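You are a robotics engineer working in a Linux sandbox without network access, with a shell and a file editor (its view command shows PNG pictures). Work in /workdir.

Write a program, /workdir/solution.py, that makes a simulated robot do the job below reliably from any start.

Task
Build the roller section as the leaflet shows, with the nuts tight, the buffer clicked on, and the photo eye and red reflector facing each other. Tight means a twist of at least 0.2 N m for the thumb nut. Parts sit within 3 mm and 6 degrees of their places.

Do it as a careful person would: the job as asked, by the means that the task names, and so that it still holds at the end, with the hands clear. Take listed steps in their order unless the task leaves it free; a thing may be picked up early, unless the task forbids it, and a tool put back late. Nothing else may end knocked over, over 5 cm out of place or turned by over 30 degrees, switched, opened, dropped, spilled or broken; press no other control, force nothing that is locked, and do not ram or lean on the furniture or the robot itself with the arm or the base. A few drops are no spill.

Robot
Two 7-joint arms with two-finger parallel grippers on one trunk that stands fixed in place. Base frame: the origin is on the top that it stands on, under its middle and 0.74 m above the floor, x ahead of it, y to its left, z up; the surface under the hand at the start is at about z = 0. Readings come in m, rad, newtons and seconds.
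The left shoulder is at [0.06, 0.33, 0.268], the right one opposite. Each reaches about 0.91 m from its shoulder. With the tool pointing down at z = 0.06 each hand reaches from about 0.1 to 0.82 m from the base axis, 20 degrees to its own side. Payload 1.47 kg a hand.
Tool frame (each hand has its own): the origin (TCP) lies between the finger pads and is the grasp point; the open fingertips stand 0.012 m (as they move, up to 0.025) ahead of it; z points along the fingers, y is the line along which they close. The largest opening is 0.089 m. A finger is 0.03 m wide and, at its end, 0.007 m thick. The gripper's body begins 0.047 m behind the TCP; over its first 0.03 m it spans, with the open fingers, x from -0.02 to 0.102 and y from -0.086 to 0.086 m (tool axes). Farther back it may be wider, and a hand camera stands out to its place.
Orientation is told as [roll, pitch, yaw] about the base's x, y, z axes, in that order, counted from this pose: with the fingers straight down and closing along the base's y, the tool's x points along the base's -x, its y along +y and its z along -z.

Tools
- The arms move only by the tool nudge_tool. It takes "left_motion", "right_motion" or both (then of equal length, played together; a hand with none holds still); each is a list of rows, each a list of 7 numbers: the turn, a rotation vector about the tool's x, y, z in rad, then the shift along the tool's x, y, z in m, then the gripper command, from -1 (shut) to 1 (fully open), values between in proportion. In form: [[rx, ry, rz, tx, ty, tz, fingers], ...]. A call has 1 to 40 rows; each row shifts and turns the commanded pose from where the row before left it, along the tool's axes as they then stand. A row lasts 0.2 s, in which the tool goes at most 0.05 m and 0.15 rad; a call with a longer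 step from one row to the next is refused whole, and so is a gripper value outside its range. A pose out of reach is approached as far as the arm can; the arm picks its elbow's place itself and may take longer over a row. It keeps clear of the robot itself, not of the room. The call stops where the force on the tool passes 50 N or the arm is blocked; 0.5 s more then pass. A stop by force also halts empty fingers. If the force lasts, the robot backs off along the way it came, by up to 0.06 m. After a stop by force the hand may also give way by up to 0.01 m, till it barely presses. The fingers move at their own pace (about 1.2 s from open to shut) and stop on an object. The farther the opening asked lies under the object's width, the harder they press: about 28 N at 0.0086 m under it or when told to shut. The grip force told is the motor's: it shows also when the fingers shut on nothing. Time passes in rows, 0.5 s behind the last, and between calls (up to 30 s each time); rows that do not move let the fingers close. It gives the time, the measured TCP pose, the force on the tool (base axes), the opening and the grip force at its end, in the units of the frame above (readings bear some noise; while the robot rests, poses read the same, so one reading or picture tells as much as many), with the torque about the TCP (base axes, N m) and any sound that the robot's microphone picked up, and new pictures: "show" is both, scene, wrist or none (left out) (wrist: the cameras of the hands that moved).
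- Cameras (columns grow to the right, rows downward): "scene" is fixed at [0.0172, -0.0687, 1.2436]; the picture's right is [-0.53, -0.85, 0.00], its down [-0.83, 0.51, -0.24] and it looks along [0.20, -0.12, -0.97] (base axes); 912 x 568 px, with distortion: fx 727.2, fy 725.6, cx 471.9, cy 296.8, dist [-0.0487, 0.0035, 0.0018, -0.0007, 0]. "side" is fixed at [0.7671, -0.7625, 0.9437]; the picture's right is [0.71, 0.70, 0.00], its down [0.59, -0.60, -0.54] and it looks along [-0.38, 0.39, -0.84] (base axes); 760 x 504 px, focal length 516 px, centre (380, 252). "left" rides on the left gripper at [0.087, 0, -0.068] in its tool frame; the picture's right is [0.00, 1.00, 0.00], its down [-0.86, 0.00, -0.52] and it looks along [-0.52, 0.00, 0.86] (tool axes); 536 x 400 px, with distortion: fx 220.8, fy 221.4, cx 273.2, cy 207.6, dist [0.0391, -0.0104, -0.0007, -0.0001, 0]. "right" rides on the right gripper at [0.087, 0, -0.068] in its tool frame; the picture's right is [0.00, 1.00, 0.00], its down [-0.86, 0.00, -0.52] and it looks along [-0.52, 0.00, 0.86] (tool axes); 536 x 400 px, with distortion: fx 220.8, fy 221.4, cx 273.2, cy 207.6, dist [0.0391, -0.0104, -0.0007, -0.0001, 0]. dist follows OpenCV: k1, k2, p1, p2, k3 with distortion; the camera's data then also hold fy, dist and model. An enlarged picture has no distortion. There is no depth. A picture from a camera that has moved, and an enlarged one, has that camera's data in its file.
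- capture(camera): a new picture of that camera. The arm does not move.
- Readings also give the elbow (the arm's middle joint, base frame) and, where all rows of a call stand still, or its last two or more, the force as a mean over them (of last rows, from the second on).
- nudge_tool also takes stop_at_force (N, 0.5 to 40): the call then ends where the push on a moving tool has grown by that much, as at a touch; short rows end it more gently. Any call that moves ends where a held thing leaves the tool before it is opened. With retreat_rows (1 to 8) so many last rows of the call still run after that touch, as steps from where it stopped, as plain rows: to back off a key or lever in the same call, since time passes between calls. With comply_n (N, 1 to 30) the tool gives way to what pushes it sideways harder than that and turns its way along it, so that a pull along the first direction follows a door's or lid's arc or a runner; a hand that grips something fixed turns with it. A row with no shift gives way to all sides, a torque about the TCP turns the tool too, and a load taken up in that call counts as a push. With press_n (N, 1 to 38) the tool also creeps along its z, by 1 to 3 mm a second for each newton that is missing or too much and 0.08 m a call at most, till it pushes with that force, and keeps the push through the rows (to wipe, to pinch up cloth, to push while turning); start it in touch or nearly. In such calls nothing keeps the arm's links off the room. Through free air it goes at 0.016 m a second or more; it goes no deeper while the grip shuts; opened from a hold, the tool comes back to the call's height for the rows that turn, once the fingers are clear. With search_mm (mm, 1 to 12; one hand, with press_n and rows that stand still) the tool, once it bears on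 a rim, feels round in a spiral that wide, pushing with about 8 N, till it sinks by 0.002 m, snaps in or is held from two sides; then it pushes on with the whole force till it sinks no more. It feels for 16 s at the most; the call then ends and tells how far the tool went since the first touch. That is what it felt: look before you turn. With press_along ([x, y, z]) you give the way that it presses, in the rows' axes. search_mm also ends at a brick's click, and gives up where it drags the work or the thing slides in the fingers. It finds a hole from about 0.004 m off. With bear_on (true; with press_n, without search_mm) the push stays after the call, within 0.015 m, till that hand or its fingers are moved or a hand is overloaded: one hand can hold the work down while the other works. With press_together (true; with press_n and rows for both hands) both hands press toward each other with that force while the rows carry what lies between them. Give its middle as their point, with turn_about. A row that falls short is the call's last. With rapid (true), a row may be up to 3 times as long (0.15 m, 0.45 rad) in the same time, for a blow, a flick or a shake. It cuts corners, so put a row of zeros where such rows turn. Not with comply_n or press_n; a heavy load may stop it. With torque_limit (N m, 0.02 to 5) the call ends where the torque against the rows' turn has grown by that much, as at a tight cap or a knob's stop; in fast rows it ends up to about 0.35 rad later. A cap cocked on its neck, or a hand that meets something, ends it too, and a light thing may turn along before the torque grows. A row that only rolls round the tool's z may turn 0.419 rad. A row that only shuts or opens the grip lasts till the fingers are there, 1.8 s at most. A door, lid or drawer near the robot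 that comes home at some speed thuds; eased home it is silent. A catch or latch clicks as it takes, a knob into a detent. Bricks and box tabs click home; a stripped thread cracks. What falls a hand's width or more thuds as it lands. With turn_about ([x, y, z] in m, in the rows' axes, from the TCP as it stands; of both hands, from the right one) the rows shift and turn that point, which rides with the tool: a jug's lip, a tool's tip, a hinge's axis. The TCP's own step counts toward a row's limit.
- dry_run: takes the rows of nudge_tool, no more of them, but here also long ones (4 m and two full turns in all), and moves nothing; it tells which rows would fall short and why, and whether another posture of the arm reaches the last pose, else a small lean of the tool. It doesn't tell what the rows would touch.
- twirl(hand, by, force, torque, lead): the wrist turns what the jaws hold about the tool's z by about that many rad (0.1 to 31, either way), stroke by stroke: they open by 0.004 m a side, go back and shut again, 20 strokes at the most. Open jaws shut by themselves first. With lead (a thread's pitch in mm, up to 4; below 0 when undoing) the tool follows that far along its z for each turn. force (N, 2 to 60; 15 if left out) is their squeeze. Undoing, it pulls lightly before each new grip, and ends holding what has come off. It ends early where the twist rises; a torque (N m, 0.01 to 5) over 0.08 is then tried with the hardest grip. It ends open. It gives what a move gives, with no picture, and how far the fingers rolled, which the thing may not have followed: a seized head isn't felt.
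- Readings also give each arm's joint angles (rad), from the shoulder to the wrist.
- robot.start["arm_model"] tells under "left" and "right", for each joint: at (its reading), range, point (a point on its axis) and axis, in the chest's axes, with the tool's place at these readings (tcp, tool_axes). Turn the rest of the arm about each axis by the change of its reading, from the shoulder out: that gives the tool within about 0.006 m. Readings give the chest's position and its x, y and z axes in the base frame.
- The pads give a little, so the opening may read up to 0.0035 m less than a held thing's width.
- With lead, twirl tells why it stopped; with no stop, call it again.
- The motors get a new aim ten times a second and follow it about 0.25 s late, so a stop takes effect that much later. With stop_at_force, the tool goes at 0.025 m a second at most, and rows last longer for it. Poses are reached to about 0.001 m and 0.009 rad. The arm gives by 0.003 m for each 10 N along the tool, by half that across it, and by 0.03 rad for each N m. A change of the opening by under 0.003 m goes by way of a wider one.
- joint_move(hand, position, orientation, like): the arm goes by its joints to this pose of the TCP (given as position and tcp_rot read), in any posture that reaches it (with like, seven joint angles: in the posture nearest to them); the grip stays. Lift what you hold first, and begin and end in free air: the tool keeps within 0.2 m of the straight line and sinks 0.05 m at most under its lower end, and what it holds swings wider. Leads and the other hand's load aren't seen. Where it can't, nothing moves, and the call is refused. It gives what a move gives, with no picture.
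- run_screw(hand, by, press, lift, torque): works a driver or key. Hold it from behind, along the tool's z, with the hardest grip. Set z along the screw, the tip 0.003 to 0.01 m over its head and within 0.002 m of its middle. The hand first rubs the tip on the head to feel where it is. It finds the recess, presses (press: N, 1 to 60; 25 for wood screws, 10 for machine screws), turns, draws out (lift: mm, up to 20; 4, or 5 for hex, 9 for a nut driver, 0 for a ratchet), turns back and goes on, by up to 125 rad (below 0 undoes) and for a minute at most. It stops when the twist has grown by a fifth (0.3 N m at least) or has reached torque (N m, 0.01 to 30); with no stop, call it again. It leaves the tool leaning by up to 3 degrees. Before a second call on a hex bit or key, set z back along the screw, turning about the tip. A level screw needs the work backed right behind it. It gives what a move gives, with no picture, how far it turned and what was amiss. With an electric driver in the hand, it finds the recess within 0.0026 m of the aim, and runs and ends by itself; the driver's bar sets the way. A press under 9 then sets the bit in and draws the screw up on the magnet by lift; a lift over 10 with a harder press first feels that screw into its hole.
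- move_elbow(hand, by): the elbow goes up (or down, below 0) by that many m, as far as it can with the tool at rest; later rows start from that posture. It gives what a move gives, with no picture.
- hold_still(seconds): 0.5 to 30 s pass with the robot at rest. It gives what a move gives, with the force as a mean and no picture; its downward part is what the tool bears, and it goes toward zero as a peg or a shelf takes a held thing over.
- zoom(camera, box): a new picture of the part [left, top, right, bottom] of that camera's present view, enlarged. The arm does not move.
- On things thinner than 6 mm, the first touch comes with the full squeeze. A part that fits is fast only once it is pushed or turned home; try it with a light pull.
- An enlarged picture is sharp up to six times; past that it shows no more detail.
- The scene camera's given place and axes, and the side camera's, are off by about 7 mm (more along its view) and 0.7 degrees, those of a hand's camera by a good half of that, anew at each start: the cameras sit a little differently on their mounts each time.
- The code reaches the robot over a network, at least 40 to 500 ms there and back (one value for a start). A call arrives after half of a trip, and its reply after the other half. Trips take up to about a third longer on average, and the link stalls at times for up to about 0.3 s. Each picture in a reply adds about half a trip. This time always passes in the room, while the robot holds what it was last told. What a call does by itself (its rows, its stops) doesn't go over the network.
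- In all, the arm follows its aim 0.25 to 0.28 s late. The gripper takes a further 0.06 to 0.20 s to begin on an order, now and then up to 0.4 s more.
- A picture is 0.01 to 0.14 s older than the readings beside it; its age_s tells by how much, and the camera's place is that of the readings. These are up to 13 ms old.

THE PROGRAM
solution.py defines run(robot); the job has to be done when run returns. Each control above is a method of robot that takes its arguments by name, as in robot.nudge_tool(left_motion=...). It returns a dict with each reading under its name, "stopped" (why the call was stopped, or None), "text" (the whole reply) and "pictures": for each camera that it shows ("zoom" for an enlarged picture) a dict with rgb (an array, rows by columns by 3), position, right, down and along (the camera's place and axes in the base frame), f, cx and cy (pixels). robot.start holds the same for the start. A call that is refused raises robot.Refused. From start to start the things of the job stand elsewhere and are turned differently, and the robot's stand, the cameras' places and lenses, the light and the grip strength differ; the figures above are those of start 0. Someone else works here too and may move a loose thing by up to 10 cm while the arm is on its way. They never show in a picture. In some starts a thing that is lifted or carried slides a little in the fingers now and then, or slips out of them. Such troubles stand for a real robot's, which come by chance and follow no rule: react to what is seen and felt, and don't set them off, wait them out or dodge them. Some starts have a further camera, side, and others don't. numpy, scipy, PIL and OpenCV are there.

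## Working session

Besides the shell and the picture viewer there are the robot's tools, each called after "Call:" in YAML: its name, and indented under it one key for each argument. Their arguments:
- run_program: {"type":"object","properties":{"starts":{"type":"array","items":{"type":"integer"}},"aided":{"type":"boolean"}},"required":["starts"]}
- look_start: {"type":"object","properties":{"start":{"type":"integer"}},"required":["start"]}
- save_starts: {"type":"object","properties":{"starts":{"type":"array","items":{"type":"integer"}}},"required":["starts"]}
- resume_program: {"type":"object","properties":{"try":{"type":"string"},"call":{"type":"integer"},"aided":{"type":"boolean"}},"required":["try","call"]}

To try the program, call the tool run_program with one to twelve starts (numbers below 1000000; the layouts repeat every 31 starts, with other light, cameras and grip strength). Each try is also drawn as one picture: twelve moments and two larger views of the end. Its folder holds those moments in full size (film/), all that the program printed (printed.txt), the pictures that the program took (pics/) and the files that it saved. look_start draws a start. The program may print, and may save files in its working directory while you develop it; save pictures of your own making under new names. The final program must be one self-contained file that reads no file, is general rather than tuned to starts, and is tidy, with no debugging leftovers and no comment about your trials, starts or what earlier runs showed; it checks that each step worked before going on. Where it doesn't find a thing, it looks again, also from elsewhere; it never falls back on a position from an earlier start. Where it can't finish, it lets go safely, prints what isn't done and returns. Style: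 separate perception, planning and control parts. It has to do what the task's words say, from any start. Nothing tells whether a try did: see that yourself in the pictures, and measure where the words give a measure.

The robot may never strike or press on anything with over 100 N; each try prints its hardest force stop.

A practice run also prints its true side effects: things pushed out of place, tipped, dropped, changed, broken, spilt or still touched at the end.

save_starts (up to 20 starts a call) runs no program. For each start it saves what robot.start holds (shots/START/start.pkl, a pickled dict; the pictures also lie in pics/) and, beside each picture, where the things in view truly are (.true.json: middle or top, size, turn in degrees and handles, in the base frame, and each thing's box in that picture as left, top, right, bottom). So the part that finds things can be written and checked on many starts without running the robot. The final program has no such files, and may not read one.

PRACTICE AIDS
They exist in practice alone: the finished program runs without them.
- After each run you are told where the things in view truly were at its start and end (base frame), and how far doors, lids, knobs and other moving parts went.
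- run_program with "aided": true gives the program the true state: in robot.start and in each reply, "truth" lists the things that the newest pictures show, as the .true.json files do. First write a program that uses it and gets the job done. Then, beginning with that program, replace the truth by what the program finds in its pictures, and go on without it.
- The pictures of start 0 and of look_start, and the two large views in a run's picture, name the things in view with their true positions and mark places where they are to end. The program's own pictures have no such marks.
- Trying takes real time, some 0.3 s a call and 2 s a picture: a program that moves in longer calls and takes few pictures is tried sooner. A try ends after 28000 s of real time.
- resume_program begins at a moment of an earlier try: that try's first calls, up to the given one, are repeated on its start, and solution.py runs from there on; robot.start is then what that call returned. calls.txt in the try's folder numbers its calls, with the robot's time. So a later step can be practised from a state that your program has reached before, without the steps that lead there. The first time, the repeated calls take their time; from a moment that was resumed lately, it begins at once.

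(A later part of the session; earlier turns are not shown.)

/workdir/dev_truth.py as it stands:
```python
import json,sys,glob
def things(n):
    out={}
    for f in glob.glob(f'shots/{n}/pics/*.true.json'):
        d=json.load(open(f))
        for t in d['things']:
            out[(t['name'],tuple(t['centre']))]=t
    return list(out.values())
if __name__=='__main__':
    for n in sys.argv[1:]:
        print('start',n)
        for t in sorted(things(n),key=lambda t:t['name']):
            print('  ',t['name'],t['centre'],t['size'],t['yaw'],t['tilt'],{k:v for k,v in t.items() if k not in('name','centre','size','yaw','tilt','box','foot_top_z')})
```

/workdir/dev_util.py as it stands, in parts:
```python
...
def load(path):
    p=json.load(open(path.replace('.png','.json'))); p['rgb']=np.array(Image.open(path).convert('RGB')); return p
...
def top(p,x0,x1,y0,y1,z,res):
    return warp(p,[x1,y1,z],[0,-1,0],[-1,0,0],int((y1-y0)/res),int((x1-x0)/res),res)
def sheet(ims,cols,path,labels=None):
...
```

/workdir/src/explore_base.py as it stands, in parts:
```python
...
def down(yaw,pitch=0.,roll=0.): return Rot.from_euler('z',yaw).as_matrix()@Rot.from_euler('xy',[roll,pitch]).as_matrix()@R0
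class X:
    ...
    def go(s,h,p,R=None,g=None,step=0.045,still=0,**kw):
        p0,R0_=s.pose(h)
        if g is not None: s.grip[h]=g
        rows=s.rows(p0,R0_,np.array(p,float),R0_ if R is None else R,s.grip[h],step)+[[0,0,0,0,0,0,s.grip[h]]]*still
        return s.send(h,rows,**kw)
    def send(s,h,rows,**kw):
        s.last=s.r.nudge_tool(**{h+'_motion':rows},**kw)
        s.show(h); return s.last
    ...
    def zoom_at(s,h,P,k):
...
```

View /workdir/pics/m1.png

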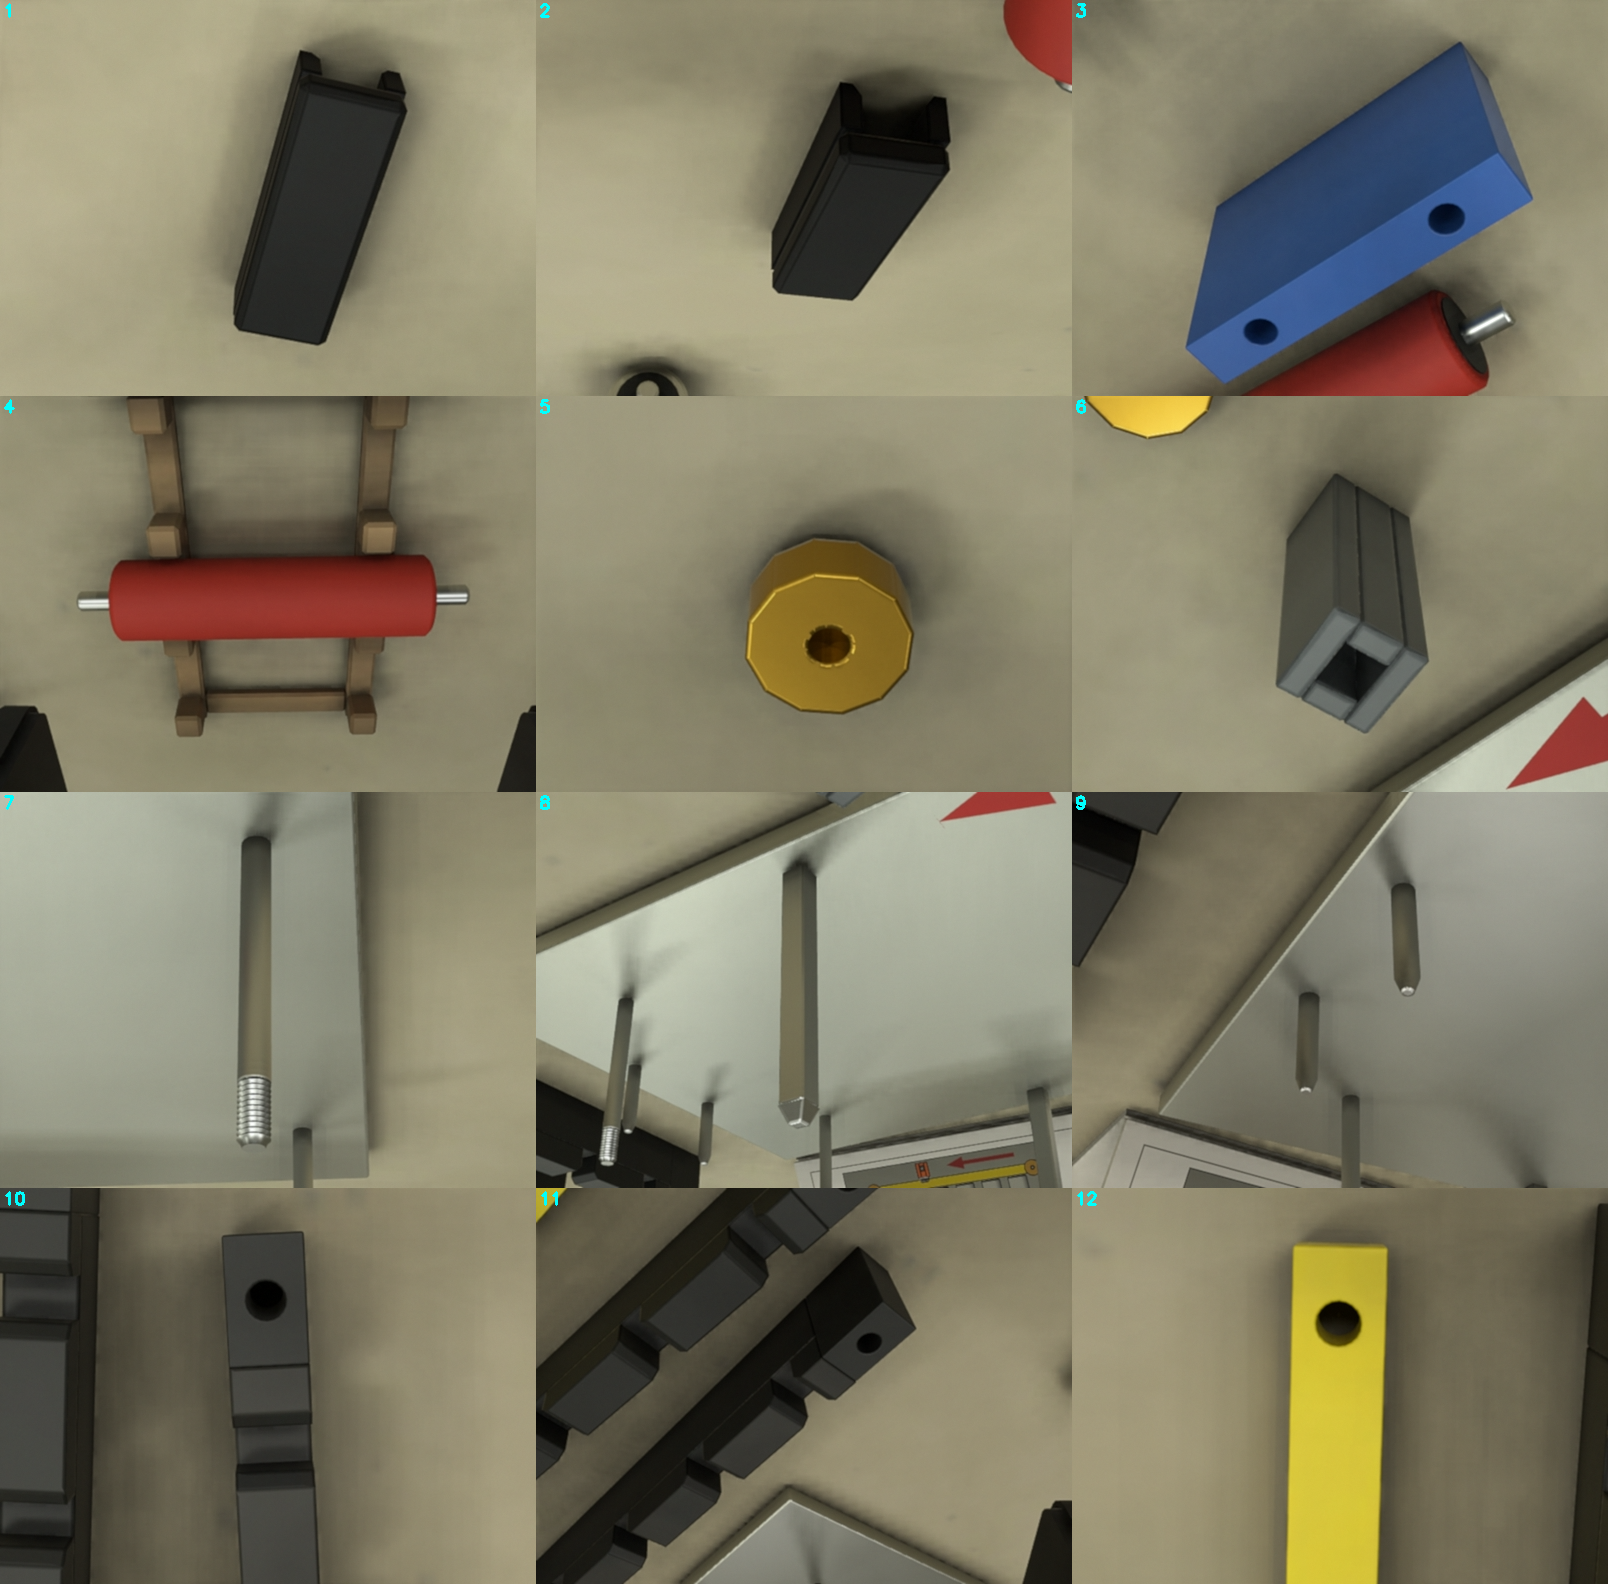

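View /workdir/pics/m2.png

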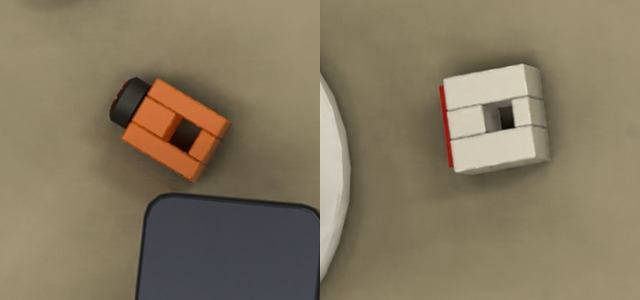

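```bash
cd /workdir; python3 - <<'E'
import pickle,numpy as np
from scipy.spatial.transform import Rotation as Rot
np.set_printoptions(precision=4,suppress=True,linewidth=160)
R0=np.diag([-1.,1,-1])
for n in range(6):
    s=pickle.load(open(f'shots/{n}/start.pkl','rb'))
    for h in ('left','right'):
        c=s['pictures'][h]; R=Rot.from_euler('xyz',s[h+'_tcp_rot']).as_matrix()@R0
        print(n,h,R.T@(np.array(c['position'])-s[h+'_position']),R.T@c['along'],R.T@c['right'],c['f'],c['fy'],c['cx'],c['cy'],c['rgb'].shape)
s=pickle.load(open(f'shots/0/start.pkl','rb'))
print(s['pictures']['left']['position'], type(s['pictures']['left']['position']))
E
python3 - <<'E'
import numpy as np
from dev_truth import things
import collections
D=collections.defaultdict(list)
for n in range(31):
    for t in things(n): D[t['name']].append((t['centre'][0],t['centre'][1],t['centre'][2],t['yaw'],t['tilt'],n))
for k,v in D.items():
    v=np.array(v); dl=np.hypot(v[:,0]-0.06,v[:,1]-0.33); dr=np.hypot(v[:,0]-0.06,v[:,1]+0.33); d0=np.hypot(v[:,0],v[:,1]); m=np.minimum(dl,dr)
    print(k,len(v),'x',v[:,0].min(),v[:,0].max(),'y',v[:,1].min(),v[:,1].max(),'z',set(v[:,2].tolist()),'near base',np.sort(m)[:3].round(3),'far',np.sort(m)[-2:].round(3),'pole',np.sort(d0)[:3].round(3))
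E
```

```text
0 left [ 0.0862 -0.0015 -0.0679] [-0.517  -0.0001  0.8559] [0.0003 1.     0.0003] 220.8 221.4 273.2 207.6 (400, 536, 3)
0 right [ 0.0858  0.0009 -0.0673] [-0.5169 -0.0002  0.856 ] [-0.0001  1.      0.0003] 220.8 221.4 273.2 207.6 (400, 536, 3)
1 left [ 0.0867  0.001  -0.0682] [-0.5179 -0.0013  0.8554] [-0.0013  1.      0.0007] 220.8 221.4 273.2 207.6 (400, 536, 3)
1 right [ 0.0873 -0.0006 -0.0673] [-0.518  -0.0015  0.8554] [-0.0013  1.      0.001 ] 220.8 221.4 273.2 207.6 (400, 536, 3)
2 left [ 0.0862  0.0009 -0.0674] [-0.517   0.0009  0.856 ] [ 0.0002  1.     -0.001 ] 220.8 221.4 273.2 207.6 (400, 536, 3)
2 right [ 0.0876 -0.0001 -0.0672] [-0.5175  0.0026  0.8558] [ 0.0011  1.     -0.0023] 220.8 221.4 273.2 207.6 (400, 536, 3)
3 left [ 0.0855  0.0004 -0.0676] [-0.5167 -0.0003  0.8562] [0.0003 1.     0.0005] 220.8 221.4 273.2 207.6 (400, 536, 3)
3 right [ 0.0871  0.0007 -0.0674] [-0.5169 -0.0004  0.856 ] [0.0005 1.     0.0008] 220.8 221.4 273.2 207.6 (400, 536, 3)
4 left [ 0.0858 -0.0012 -0.0679] [-0.5176 -0.0007  0.8557] [0.0014 1.     0.0016] 220.8 221.4 273.2 207.6 (400, 536, 3)
4 right [ 0.0862  0.0012 -0.067 ] [-0.5176  0.      0.8556] [0.0013 1.     0.001 ] 220.8 221.4 273.2 207.6 (400, 536, 3)
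5 left [ 0.0871  0.0013 -0.0678] [-0.5171  0.0002  0.8559] [-0.0004  1.     -0.0005] 220.8 221.4 273.2 207.6 (400, 536, 3)
5 right [ 0.087  -0.0009 -0.0674] [-0.5164  0.0004  0.8563] [ 0.0001  1.     -0.0004] 220.8 221.4 273.2 207.6 (400, 536, 3)
[ 0.3758 -0.033   0.3664] <class 'numpy.ndarray'>
conveyor bed plate 31 x 0.382 0.454 y -0.232 0.219 z {0.046} near base [0.341 0.38  0.382] far [0.502 0.504] pole [0.399 0.424 0.426]
slotted side rail 62 x 0.122 0.517 y -0.706 0.001 z {0.018} near base [0.184 0.214 0.234] far [0.475 0.573] pole [0.175 0.225 0.245]
guide bar 62 x 0.102 0.548 y -0.716 -0.096 z {0.009} near base [0.19  0.223 0.23 ] far [0.505 0.51 ] pole [0.341 0.413 0.418]
steel roller 124 x 0.022 0.645 y -0.03 0.622 z {0.022, 0.016} near base [0.106 0.151 0.153] far [0.558 0.586] pole [0.147 0.153 0.172]
red rubber roller 62 x 0.098 0.599 y 0.034 0.781 z {0.022, 0.016} near base [0.145 0.163 0.199] far [0.539 0.551] pole [0.123 0.162 0.2  ]
end stop 31 x 0.13 0.351 y 0.182 0.657 z {0.031} near base [0.128 0.141 0.15 ] far [0.35  0.356] pole [0.241 0.245 0.264]
post sleeve 62 x 0.061 0.513 y -0.405 0.359 z {0.028} near base [0.113 0.114 0.122] far [0.432 0.496] pole [0.087 0.101 0.102]
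photo eye 31 x 0.075 0.287 y -0.332 0.388 z {0.011} near base [0.109 0.116 0.12 ] far [0.357 0.37 ] pole [0.087 0.095 0.102]
reflector 31 x 0.067 0.282 y -0.367 0.436 z {0.011} near base [0.112 0.122 0.125] far [0.359 0.369] pole [0.114 0.161 0.181]
```

```bash
cd /workdir; python3 - <<'E'
from dev_util import *
from dev_truth import things
ims=[];lab=[]
for n in [1,2,3,7,9,12,15,17,22,25,27,30]:
    p=load(f'shots/{n}/pics/000_scene.png')
    ims.append(top(p,-0.08,0.72,-0.8,0.88,0.01,0.0027)); lab.append(n)
sheet(ims,3,'pics/m1.png',lab)
E
```

```text
(no output)
```

View /workdir/pics/m1.png

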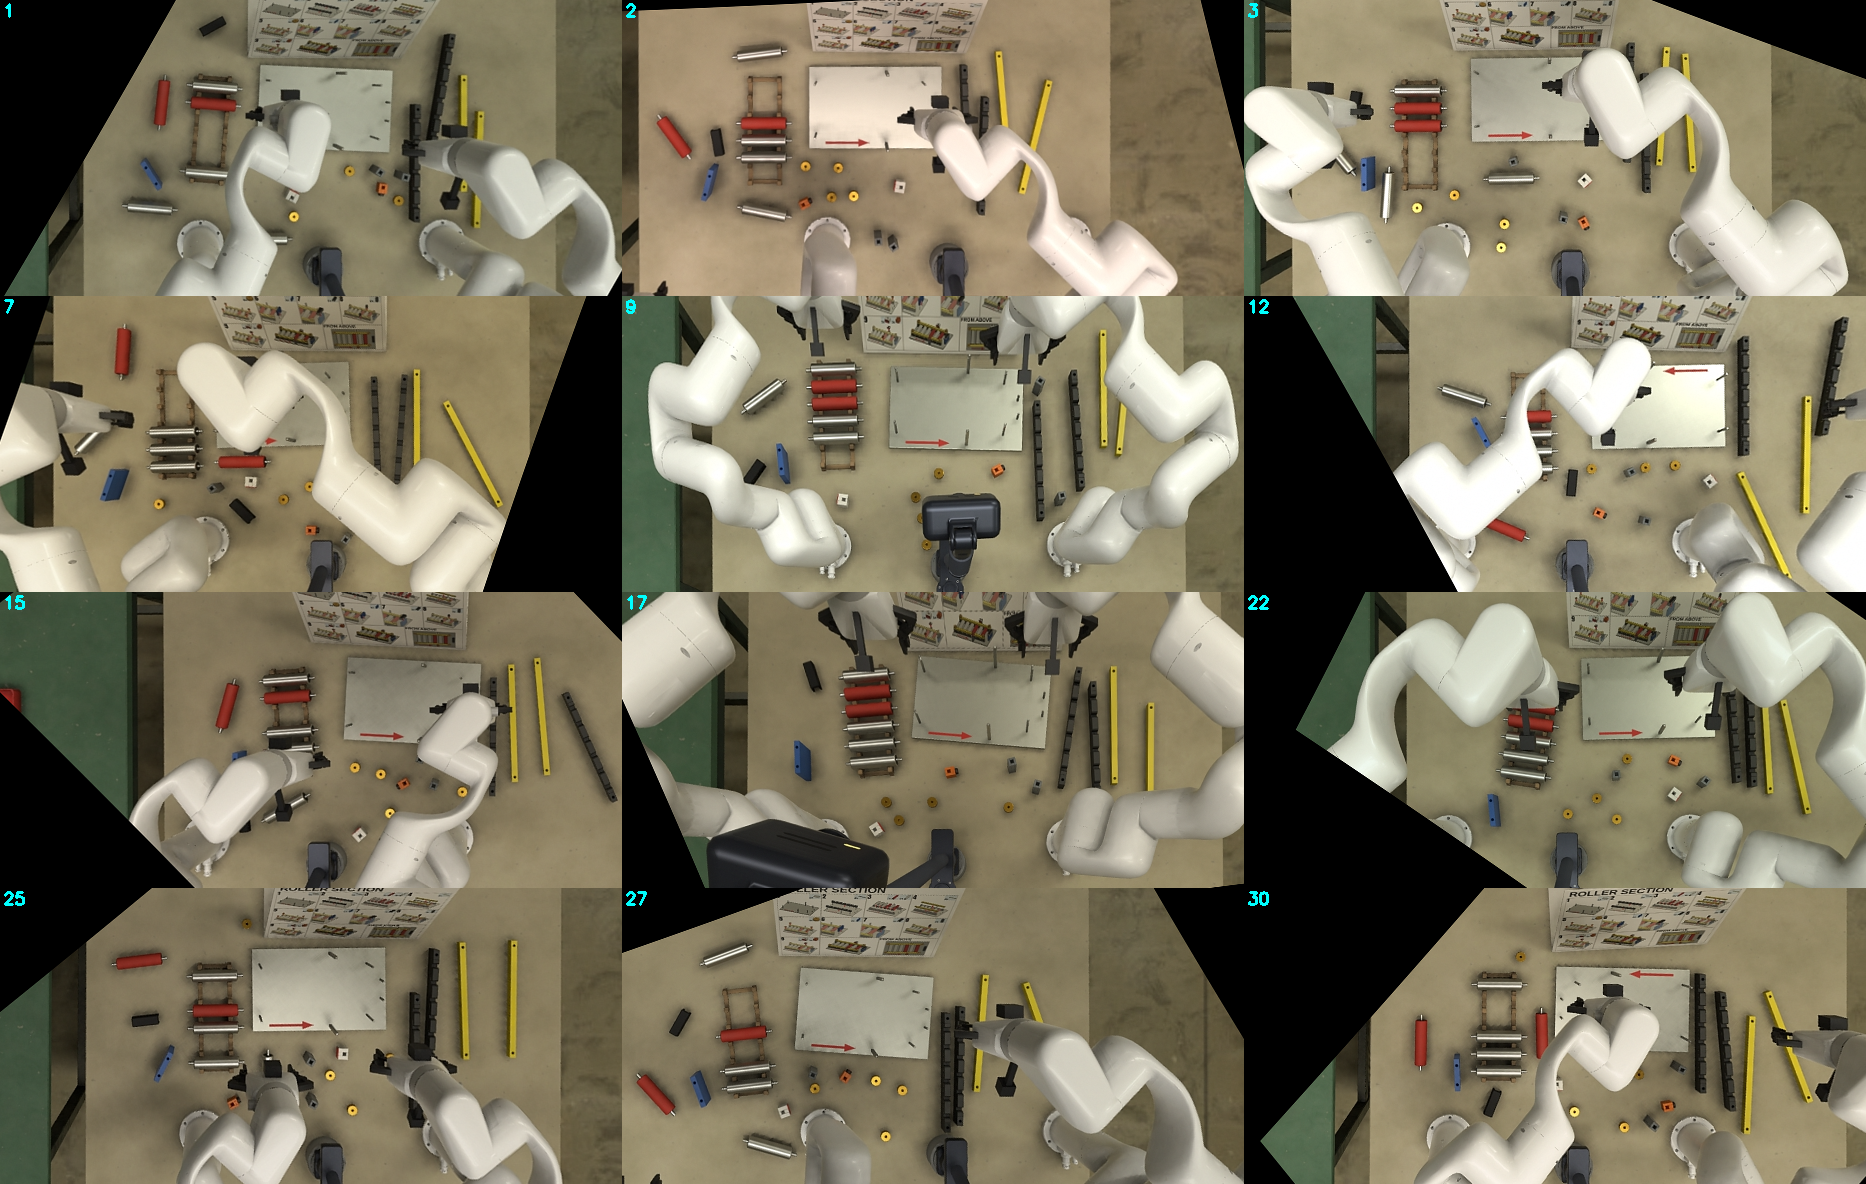

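```bash
cd /workdir; cat src/explore_base.py > solution.py; cat >> solution.py <<'E'
import pickle
def run(robot):
    x=X(robot); log=[]
    C=np.array([t['centre'] for t in robot.start['truth'] if 'plate' in t['name']][0]); C[2]=0.02
    def look(h,P,d,yaw,pitch=0,roll=0,ks=(2,)):
        R=down(yaw,pitch,roll); P=np.array(P)
        p=P-R@(np.array([0.087,0,-0.068])+d*np.array([-0.517,0,0.856]))
        x.go(h,p,R,still=2,show='wrist'); log.append((h,dict(x.last),x.last['pictures'][h]))
        for k in ks:
            z=x.zoom_at(h,P,k); log.append((h,dict(x.last),z['pictures']['zoom']))
    t0=time.time()
    x.go('right',[0.25,-0.55,0.35])
    for h,s in (('left',1),('right',-1)):
        look(h,C,0.42,0)
        look(h,C,0.42,0,0.45)
        look(h,C,0.30,-0.5*s,0.0)
        look(h,C,0.42,0.7*s,0.2)
        look(h,C,0.42,1.5*s,0.45)
        look(h,C,0.42,2.3*s,0.45)
        look(h,C,0.42,3.1*s,0.5)
        look(h,C,0.42,3.9*s,0.3)
        look(h,C,0.42,4.7*s,0.)
        look(h,C+[0,0.1*s,0],0.30,4.7*s,-0.2)
        look(h,C+[0,0.1*s,0],0.30,3.1*s,0.4)
        look(h,C,0.42,1.5*s,0.45)
        look(h,C,0.42,0,0.45)
        x.go(h,[0.25,0.55*s,0.35],down(0))
    print('real',time.time()-t0)
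    x.go('left',[0.38,0.1,0.25],down(np.pi/2))
    x.go('right',[0.38,-0.3,0.28],down(-0.0))
    x.go('right',[0.38,-0.25,0.20],down(np.pi/2*0.99,-0.9))
    for g in (1,0,-0.6,-1):
        x.send('left',[[0,0,0,0,0,0,g]]*3); x.grip['left']=g
        l=dict(x.last)
        z=x.zoom_at('right',[0.38,0.1,0.3],3.3); log.append(('grip',l,z['pictures']['zoom']))
        z=robot.capture(camera='left'); log.append(('own',l,z['pictures']['left']))
    x.go('left',[0.38,0.1,0.25],down(0))
    z=x.zoom_at('right',[0.38,0.1,0.4],1.8); log.append(('grip',dict(x.last),z['pictures']['zoom']))
    for e in log: e[1].pop('pictures',None)
    pickle.dump(log,open('log.pkl','wb'))
E
```

```text
(no output)
```

Call:
run_program:
  starts: [5]
  aided: true

```text
start 5: the program ran to its end; ended at 106 s after 72 calls; force stops 0; side effects: none; picture: runs/006_start5/film.png
truly, at the start (base frame, m): conveyor bed plate middle [0.421, -0.048, 0.046], turned -84.0 degrees; slotted side rail middle [0.388, -0.289, 0.018], turned 3.0 degrees; guide bar middle [0.365, -0.399, 0.009], turned -2.0 degrees; slotted side rail middle [0.358, -0.348, 0.018], turned -3.0 degrees; guide bar middle [0.548, -0.479, 0.009], turned -8.0 degrees; steel roller middle [0.202, 0.272, 0.022], turned -88.0 degrees; steel roller middle [0.295, 0.274, 0.022], turned -88.0 degrees; steel roller middle [0.645, 0.364, 0.016], turned -9.0 degrees; red rubber roller middle [0.308, 0.481, 0.016], turned -178.0 degrees; steel roller middle [0.249, 0.273, 0.022], turned -88.0 degrees; red rubber roller middle [0.388, 0.277, 0.022], turned -88.0 degrees; end stop middle [0.247, 0.414, 0.031], turned -86.0 degrees; post sleeve middle [0.247, -0.035, 0.028], turned 22.0 degrees; post sleeve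 middle [0.133, -0.121, 0.028], turned -32.0 degrees; photo eye middle [0.096, 0.033, 0.011], turned -25.0 degrees; reflector middle [0.091, 0.222, 0.011], turned -165.0 degrees
truly, at the end (base frame, m): conveyor bed plate middle [0.421, -0.048, 0.046], turned -84.0 degrees; slotted side rail middle [0.388, -0.289, 0.018], turned 3.0 degrees; guide bar middle [0.365, -0.399, 0.009], turned -2.0 degrees; slotted side rail middle [0.358, -0.348, 0.018], turned -3.0 degrees; guide bar middle [0.548, -0.479, 0.009], turned -8.0 degrees; steel roller middle [0.202, 0.272, 0.022], turned -88.0 degrees; steel roller middle [0.295, 0.274, 0.022], turned -88.0 degrees; steel roller middle [0.645, 0.364, 0.016], turned -9.0 degrees; red rubber roller middle [0.308, 0.481, 0.016], turned -178.0 degrees; steel roller middle [0.249, 0.273, 0.022], turned -88.0 degrees; red rubber roller middle [0.388, 0.277, 0.022], turned -88.0 degrees; end stop middle [0.247, 0.414, 0.031], turned -86.0 degrees; post sleeve middle [0.247, -0.035, 0.028], turned 22.0 degrees; post sleeve middle [0.133, -0.121, 0.028], turned -32.0 degrees; photo eye middle [0.096, 0.033, 0.011], turned -25.0 degrees; reflector middle [0.091, 0.222, 0.011], turned -165.0 degrees
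t 48.9 [0.4278, -0.048, 0.3362] [0.002, 0.454, 0.004] F [0.0, -0.6, 0.5] T [-0.04, 0.01, -0.02] op 0.0887 0.0  
 right t 51.3 [0.362, -0.0816, 0.2081] [0.0, -0.002, 0.497] F [0.8, -0.6, 0.6] T [-0.04, -0.01, -0.02] op 0.0887 0.1  
 right t 54.5 [0.3658, -0.0018, 0.3322] [-0.004, 0.198, -0.702] F [0.5, 0.3, -0.8] T [0.01, 0.0, 0.03] op 0.0887 0.0  
 right t 57.1 [0.4208, -0.0581, 0.3397] [0.004, 0.452, -1.499] F [0.5, -0.9, 0.4] T [0.01, 0.0, 0.01] op 0.0887 0.2  
 right t 59.7 [0.4155, -0.0546, 0.3386] [-0.004, 0.443, -2.3] F [-0.2, -0.5, 1.2] T [-0.02, 0.01, -0.01] op 0.0887 0.1  
 right t 62.3 [0.3957, -0.0498, 0.3381] [-0.002, 0.504, -3.098] F [-0.2, 0.4, -0.1] T [0.02, 0.01, 0.0] op 0.0887 0.1  
 right t 64.9 [0.4486, -0.0747, 0.3375] [-0.002, 0.3, 2.382] F [0.4, -0.4, 0.0] T [-0.04, -0.03, 0.03] op 0.0887 0.0  
 right t 67.7 [0.4224, -0.1779, 0.3118] [0.002, -0.004, 1.581] F [0.9, 0.2, -0.8] T [0.02, 0.02, -0.02] op 0.0887 0.1  
 right t 69.9 [0.4207, -0.2519, 0.1917] [0.0, -0.192, 1.585] F [0.7, 0.2, 0.7] T [-0.03, -0.04, 0.05] op 0.0887 0.0  
 right t 73.9 [0.4116, -0.149, 0.2202] [-0.005, 0.405, -3.106] F [-0.5, -0.2, 0.7] T [0.01, -0.01, -0.05] op 0.0887 0.1  
 right t 77.7 [0.4219, -0.0578, 0.3394] [0.0, 0.45, -1.496] F [-0.2, -0.1, 0.3] T [-0.03, -0.04, 0.01] op 0.0887 0.0  
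 right t 81.3 [0.4311, -0.0476, 0.3404] [0.002, 0.455, -0.005] F [-0.7, 0.5, 0.2] T [0.01, 0.01, -0.03] op 0.0887 0.1  
 right t 85.5 [0.2536, -0.5507, 0.3493] [-0.002, 0.002, 0.004] F [0.2, -0.8, -0.1] T [0.01, 0.01, 0.04] op 0.0887 0.1  
real 123.62952399253845
 left t 88.6 [0.3803, 0.0978, 0.2504] [0.005, -0.002, 1.569] F [-0.1, -0.1, 0.7] T [0.0, 0.0, -0.01] op 0.0889 0.1  
 right t 91.4 [0.3806, -0.3012, 0.2807] [0.002, 0.0, 0.002] F [0.8, -0.1, 0.4] T [0.0, 0.0, 0.02] op 0.0887 0.1  
 right t 93.9 [0.3793, -0.2681, 0.232] [0.204, -0.555, 0.852] F [-1.2, 0.0, 0.2] T [-0.01, -0.03, 0.01] op 0.0887 0.1  
 left t 95.2 [0.3804, 0.0985, 0.2502] [0.004, 0.003, 1.567] F [0.3, 0.5, 0.0] T [-0.01, -0.02, 0.01] op 0.0889 0.1  
 left t 97.7 [0.3804, 0.0985, 0.2501] [0.004, 0.003, 1.567] F [0.4, -0.3, -0.4] T [0.02, -0.02, 0.0] op 0.0448 0.0  
 left t 99.9 [0.3804, 0.0985, 0.2501] [0.004, 0.003, 1.567] F [0.2, 0.4, -0.6] T [0.0, 0.03, 0.01] op 0.0172 0.0  
 left t 102.0 [0.3804, 0.0985, 0.2501] [0.004, 0.003, 1.567] F [0.4, 0.6, -0.4] T [-0.01, -0.03, 0.02] op 0.0 22.4  
 left t 105.6 [0.381, 0.1013, 0.2514] [0.0, -0.004, 0.002] F [0.5, 0.1, 0.5] T [0.01, 0.0, -0.02] op 0.0 22.5
```

```bash
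cd /workdir; ls runs/006_start5; grep -c . runs/006_start5/printed.txt; grep real runs/006_start5/printed.txt; cut -c1-60,105-200 runs/006_start5/printed.txt | head -16
```

```text
calls.txt
film
film.png
log.pkl
pics
printed.txt
solution.py
38
real 123.62952399253845
 right t 2.7 [0.2494, -0.5495, 0.3509] [0.002, -0.002, -0.00p 0.0887 0.1  
 left t 4.7 [0.2909, -0.0477, 0.312] [0.0, 0.0, 0.0] F [-0.50  
 left t 6.9 [0.4304, -0.0488, 0.3399] [0.004, 0.452, 0.002] 0889 0.0  
 left t 9.3 [0.3621, -0.0169, 0.2071] [-0.004, -0.003, -0.49p 0.0889 0.0  
 left t 12.5 [0.3668, -0.092, 0.3317] [-0.002, 0.196, 0.697]op 0.0889 0.0  
 left t 15.2 [0.4221, -0.0372, 0.3387] [0.005, 0.452, 1.497] 0.0889 0.1  
 left t 17.7 [0.4143, -0.0417, 0.3381] [-0.005, 0.447, 2.306op 0.0889 0.1  
 left t 20.4 [0.3965, -0.0465, 0.3393] [0.005, 0.501, 3.1] Fp 0.0889 0.0  
 left t 22.9 [0.4481, -0.0223, 0.3371] [0.0, 0.3, -2.386] F 0889 0.2  
 left t 25.7 [0.4219, 0.0838, 0.3112] [0.001, 0.003, -1.581].0889 0.1  
 left t 27.9 [0.4219, 0.1566, 0.1931] [-0.007, -0.199, -1.58 op 0.0889 0.2  
 left t 32.0 [0.4108, 0.0505, 0.2194] [0.001, 0.402, 3.095] .0889 0.0  
 left t 35.8 [0.4225, -0.0392, 0.3387] [-0.001, 0.452, 1.504op 0.0889 0.2  
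 left t 39.4 [0.4303, -0.0469, 0.3396] [0.005, 0.45, 0.004] .0889 0.1  
 left t 43.2 [0.2473, 0.5507, 0.3455] [-0.012, -0.002, 0.0] .0889 0.0  
 right t 46.7 [0.2953, -0.0477, 0.3121] [-0.002, -0.002, -0. op 0.0887 0.0  
```

```bash
cd /workdir; python3 - <<'E'
from dev_util import *
L=pickle.load(open('runs/006_start5/log.pkl','rb'))
print(len(L))
ims=[L[i][2]['rgb'] for i in (3,9,21,52,53,56,58,59,60)]
sheet(ims,3,'pics/m1.png',(3,9,21,52,53,56,58,59,60))
E
```

```text
61
```

View /workdir/pics/m1.png

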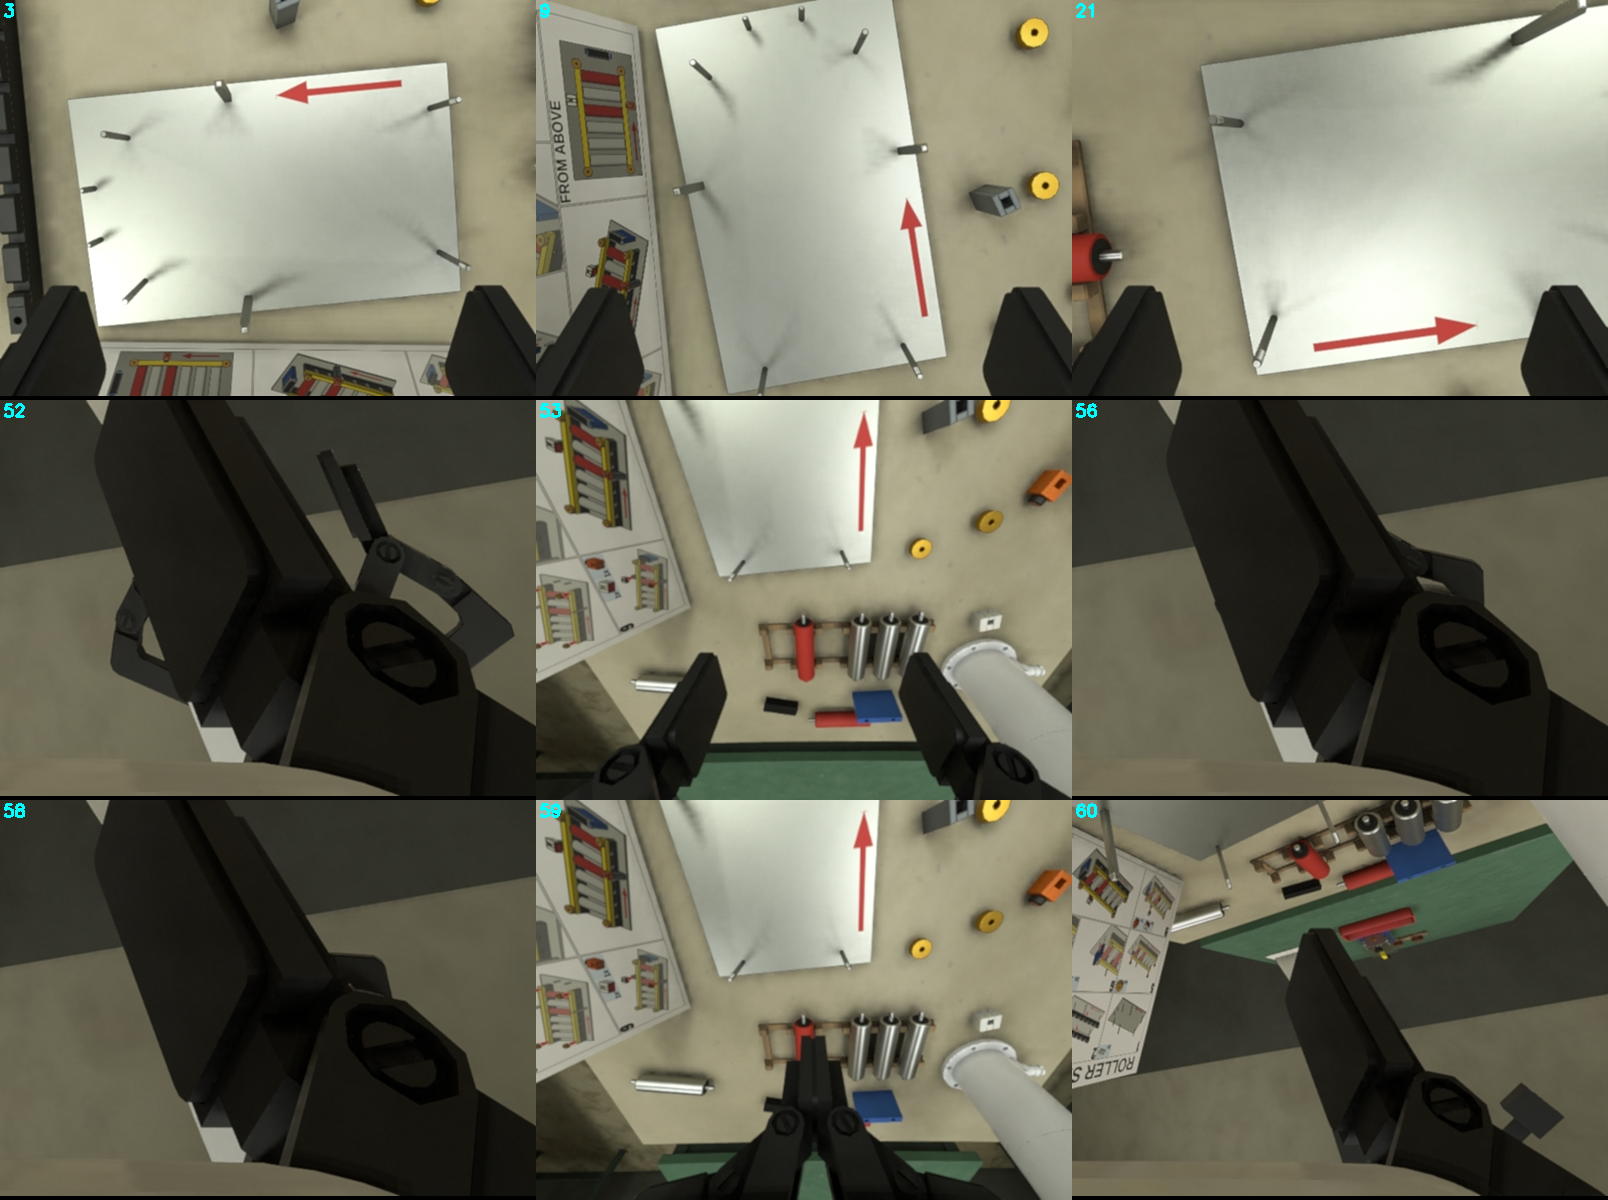

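```bash
cd /workdir; cat > src/00_header.py <<'E'
"""Builds the roller section of the leaflet with two arms.

The file has five parts: geometry, the kit (what the leaflet shows), perception, planning and control.
Lengths are in metres and angles in radians; a pose is a 4 x 4 matrix in the robot's base frame.
"""
import itertools
from dataclasses import dataclass, field
from functools import lru_cache

import cv2
import numpy as np
from scipy.spatial import ConvexHull
from scipy.spatial.transform import Rotation

HANDS = ("left", "right")
MM = 0.001

E
cat > src/10_geometry.py <<'E'

# ======================================================================================================================
# Geometry
# ======================================================================================================================

def pose_of(position=(0.0, 0.0, 0.0), rotation=None):
    pose = np.eye(4)
    pose[:3, 3] = position
    if rotation is not None:
        pose[:3, :3] = rotation
    return pose


def shift(x=0.0, y=0.0, z=0.0):
    return pose_of((x, y, z))


def turn(x=0.0, y=0.0, z=0.0):
    """The pose that turns by this rotation vector."""
    return pose_of(rotation=cv2.Rodrigues(np.array([x, y, z], float))[0])


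def flat_pose(x, y, yaw, z=0.0):
    return shift(x, y, z) @ turn(z=yaw)


def twist(values):
    """The pose for three shifts and a rotation vector."""
    return shift(*values[:3]) @ turn(*values[3:6])


def inverse(pose):
    return pose_of(-pose[:3, :3].T @ pose[:3, 3], pose[:3, :3].T)


def moved(pose, points):
    return np.asarray(points) @ pose[:3, :3].T + pose[:3, 3]


def rotation_vector(pose):
    return Rotation.from_matrix(pose[:3, :3]).as_rotvec()


def gap(a, b):
    """Distance and angle between two poses."""
    return float(np.linalg.norm(a[:3, 3] - b[:3, 3])), float(np.linalg.norm(rotation_vector(inverse(a) @ b)))


def yaw_of(pose):
    return float(np.arctan2(pose[1, 0], pose[0, 0]))


def wrapped(angle, period=2 * np.pi):
    return (angle + period / 2) % period - period / 2


def unit(vectors):
    return vectors / np.maximum(np.linalg.norm(vectors, axis=-1, keepdims=True), 1e-12)


def spaced(a, b, step):
    """Evenly spaced points between a and b, without the ends."""
    count = max(1, round(np.linalg.norm(b - a) / step))
    return a + (np.arange(count)[:, None] + 0.5) / count * (b - a)


class Solid:
    """A convex body. Its tint names the colour it shows; a body that is not drawn gives no edges to look for."""

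    def __init__(self, points, tint=None, drawn=True):
        self.points, self.tint, self.drawn = np.asarray(points, float), tint, drawn
        self.hull = ConvexHull(self.points)
        self.planes = self.hull.equations[np.unique(self.hull.equations.round(6), axis=0, return_index=True)[1]]

    def placed(self, pose):
        return Solid(moved(pose, self.points), self.tint, self.drawn)

    def edges(self):
        """Each edge's two ends and the normals of the two faces that meet there."""
        hull = self.hull
        for face, neighbours in enumerate(hull.neighbors):
            for corner, other in enumerate(neighbours):
                first, second = hull.equations[face, :3], hull.equations[other, :3]
                if other > face and first @ second < 0.9999:
                    a, b = self.points[np.delete(hull.simplices[face], corner)]
                    yield a, b, first, second

    def distance(self, points):
        """A lower bound of the points' distance, below zero inside."""
        return (points @ self.planes[:, :3].T + self.planes[:, 3]).max(axis=-1)

    def hides(self, points, eye, margin):
        """Which points lie behind this body, grown by the margin, as seen from the eye."""
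        at_point = points @ self.planes[:, :3].T + self.planes[:, 3] - margin
        rate = self.planes[:, :3] @ eye + self.planes[:, 3] - margin - at_point
        crossing = -at_point / np.where(np.abs(rate) < 1e-12, 1e-12, rate)
        enter = np.where(rate < 0, crossing, 0.0).max(axis=1)
        leave = np.where(rate >= 0, crossing, 1.0).min(axis=1)
        return np.maximum(enter, 0.0) < np.minimum(leave, 1.0)


def box(xs, ys, zs, tint=None, drawn=True):
    """A box from three ranges in millimetres; a single number is a width about zero."""
    ranges = [(-r / 2, r / 2) if np.isscalar(r) else r for r in (xs, ys, zs)]
    return Solid(np.array(list(itertools.product(*ranges))) * MM, tint, drawn)


def ring(x, y, z, radius, sides=24, phase=0.0):
    """The corners of a level polygon, from millimetres."""
    angles = phase + np.arange(sides) * 2 * np.pi / sides
    return np.column_stack([x + radius * np.cos(angles), y + radius * np.sin(angles), np.full(sides, z)]) * MM


def lathe(x, y, profile, tint=None, sides=24, phase=0.0, drawn=True):
    """An upright convex body from (height, radius) pairs in millimetres."""
    return Solid(np.vstack([ring(x, y, z, radius, sides, phase) for z, radius in profile]), tint, drawn)


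class Shape:
    """A rigid thing made of solids and flat outlines, sampled along its edges and over its faces."""

    def __init__(self, solids, outlines=(), step=2 * MM):
        self.solids = list(solids)
        self.corners = np.vstack([solid.points for solid in self.solids])
        self.low, self.high = self.corners.min(axis=0), self.corners.max(axis=0)
        self.middle, self.radius = (self.low + self.high) / 2, np.linalg.norm(self.high - self.low) / 2
        self._sample_edges(outlines, step)
        self._sample_faces(step)

    def _sample_edges(self, outlines, step):
        lines = [edge for solid in self.solids if solid.drawn for edge in solid.edges()]
        for corners, normal in outlines:
            lines += [(a, b, normal, normal) for a, b in zip(corners, np.roll(corners, -1, axis=0))]
        rows = [np.concatenate([point, unit(b - a), first, second])
                for a, b, first, second in lines for point in spaced(a, b, step)]
        rows = np.array(rows).reshape(-1, 12)
        self.edge_points, self.tangents, self.first, self.second = np.split(rows, 4, axis=1)
        bend = (self.first * self.second).sum(axis=1)
        self.sharp = (bend < 0.6) | (bend > 0.9999)

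    def _sample_faces(self, step):
        random = np.random.default_rng(0)
        points, normals, tints = [], [], []
        for solid in self.solids:
            triangles = solid.points[solid.hull.simplices]
            areas = np.linalg.norm(np.cross(triangles[:, 1] - triangles[:, 0], triangles[:, 2] - triangles[:, 0]), axis=1)
            count = int(np.clip(areas.sum() / (2 * step) ** 2, 12, 600))
            chosen = random.choice(len(areas), count, p=areas / areas.sum())
            points.append(np.einsum("nk,nkd->nd", random.dirichlet([1, 1, 1], count), triangles[chosen]))
            normals.append(solid.hull.equations[chosen, :3])
            tints += [solid.tint or ""] * count
        self.face_points, self.face_normals, self.face_tints = np.vstack(points), np.vstack(normals), np.array(tints)

    def distance(self, points):
        return np.min([solid.distance(points) for solid in self.solids], axis=0)

    def hides(self, points, eye, margin):
        sight = points - eye
        along = np.clip((sight @ (self.middle - eye)) / (sight * sight).sum(axis=1), 0.0, 1.0)
        near = np.linalg.norm(eye + along[:, None] * sight - self.middle, axis=1) < self.radius + abs(margin)
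        hidden = np.zeros(len(points), bool)
        if near.any():
            hidden[near] = np.any([solid.hides(points[near], eye, margin) for solid in self.solids], axis=0)
        return hidden

E
cat > dev_fit0.py <<'E'
exec(open('src/00_header.py').read()); exec(open('src/10_geometry.py').read())
from scipy.optimize import least_squares
class View:
    def __init__(s,pic,off=0.5):
        s.rgb=pic['rgb']; R=np.column_stack([pic['right'],pic['down'],pic['along']])
        s.given=pose_of(pic['position'],Rotation.from_matrix(R).as_matrix()); s.pose=s.given
        s.f=np.array([pic['f'],pic.get('fy',pic['f'])]); s.c=np.array([pic['cx'],pic['cy']])-off; s.dist=pic.get('dist')
        s.img=cv2.GaussianBlur(s.rgb.astype(np.float32),(0,0),0.7)
    def project(s,P,pose=None):
        Q=moved(inverse(s.pose if pose is None else pose),P); xy=Q[...,:2]/np.maximum(Q[...,2:],1e-3)
        if s.dist is not None:
            k1,k2,p1,p2,k3=s.dist; x,y=xy[...,0],xy[...,1]; r2=np.minimum(x*x+y*y,3); g=1+k1*r2+k2*r2*r2
            xy=np.stack([x*g+2*p1*x*y+p2*(r2+2*x*x),y*g+p1*(r2+2*y*y)+2*p2*x*y],-1)
        return xy*s.f+s.c
def visible(v,sh,pose,blockers=()):
    eye=moved(inverse(pose),v.pose[:3,3]); d=unit(eye-sh.edge_points)
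    a=(sh.first*d).sum(1)>0; b=(sh.second*d).sum(1)>0
    idx=np.flatnonzero((a^b)|(a&b&sh.sharp))
    idx=idx[~sh.hides(sh.edge_points[idx],eye,-0.0002)]
    P=moved(pose,sh.edge_points[idx])
    for bs,bp in blockers:
        k=~bs.hides(moved(inverse(bp),P),moved(inverse(bp),v.pose[:3,3]),0.002); idx=idx[k];P=P[k]
    uv=v.project(P); H,W=v.rgb.shape[:2]
    k=(uv[:,0]>3)&(uv[:,0]<W-4)&(uv[:,1]>3)&(uv[:,1]<H-4)
    idx=idx[k];uv=uv[k]
    t=v.project(moved(pose,sh.edge_points[idx]+0.0005*sh.tangents[idx]))-uv; t=unit(t)
    return idx,uv,np.column_stack([-t[:,1],t[:,0]])
def search(v,uv,n,r):
    if len(uv)==0: return np.zeros(0),np.zeros(0)
    o=np.arange(-r-1.5,r+1.6,0.5); t=np.column_stack([n[:,1],-n[:,0]])
    prof=0
    for s in (-1,0,1):
        m=(uv[:,None]+o[None,:,None]*n[:,None]+s*t[:,None]).astype(np.float32)
        prof=prof+cv2.remap(v.img,m[...,0],m[...,1],cv2.INTER_LINEAR,borderMode=cv2.BORDER_REPLICATE)/3
    g=np.sqrt((((prof[:,4:]-prof[:,:-4])/2)**2).mean(-1)); o=o[2:-2]
    pk=(g[:,1:-1]>=g[:,:-2])&(g[:,1:-1]>g[:,2:])
    sc=pk*(g[:,1:-1]/(g[:,1:-1]+8))*np.exp(-0.5*(o[1:-1]/(0.7*r))**2)
    j=sc.argmax(1)+1; i=np.arange(len(uv)); a,b,c=g[i,j-1],g[i,j],g[i,j+1]
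    return o[j]+0.25*(a-c)/np.minimum(a-2*b+c,-1e-6), b*(sc.max(1)>0)
def draw(v,sh,pose,k=2,blockers=(),im=None):
    if im is None: im=cv2.resize(v.rgb,None,fx=k,fy=k,interpolation=cv2.INTER_CUBIC)
    idx,uv,n=visible(v,sh,pose,blockers)
    for p in uv: cv2.circle(im,tuple(np.round((p+0.5)*k-0.5).astype(int)),1,(255,0,255),-1)
    return im
E
cat > /tmp/a.py <<'E'
exec(open('dev_fit0.py').read())
import pickle
from dev_util import sheet
from PIL import Image
L=pickle.load(open('runs/006_start5/log.pkl','rb'))
v=View(L[3][2])
pl=flat_pose(0.421,-0.048,np.radians(-84))
# rectify at plate top
res=0.00025
u,w=np.meshgrid(np.arange(-0.2,0.2,res),np.arange(0.13,-0.13,-res))
m=v.project(moved(pl,np.dstack([u,w,u*0+0.006]))).astype(np.float32)
im=cv2.remap(v.rgb,m[...,0],m[...,1],cv2.INTER_CUBIC)
for x in range(-180,200,20):
    cv2.putText(im,str(x),(int((x+200)*4)-10,14),0,0.45,(255,0,0),1); cv2.line(im,(int((x+200)*4),20),(int((x+200)*4),1040),(255,0,0),1)
for y in range(-120,130,20):
    cv2.putText(im,str(y),(0,int((130-y)*4)),0,0.45,(255,0,0),1); cv2.line(im,(30,int((130-y)*4)),(1600,int((130-y)*4)),(255,0,0),1)
Image.fromarray(im).save('pics/m1.png')
E
PYTHONPATH=. python3 /tmp/a.py
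```

```text
Traceback (most recent call last):
  File "/tmp/a.py", line 1, in <module>
    exec(open('dev_fit0.py').read())
    ~~~~^^^^^^^^^^^^^^^^^^^^^^^^^^^^
  File "<string>", line 1, in <module>
  File "<string>", line 10, in <module>
ModuleNotFoundError: No module named 'cv2'
```

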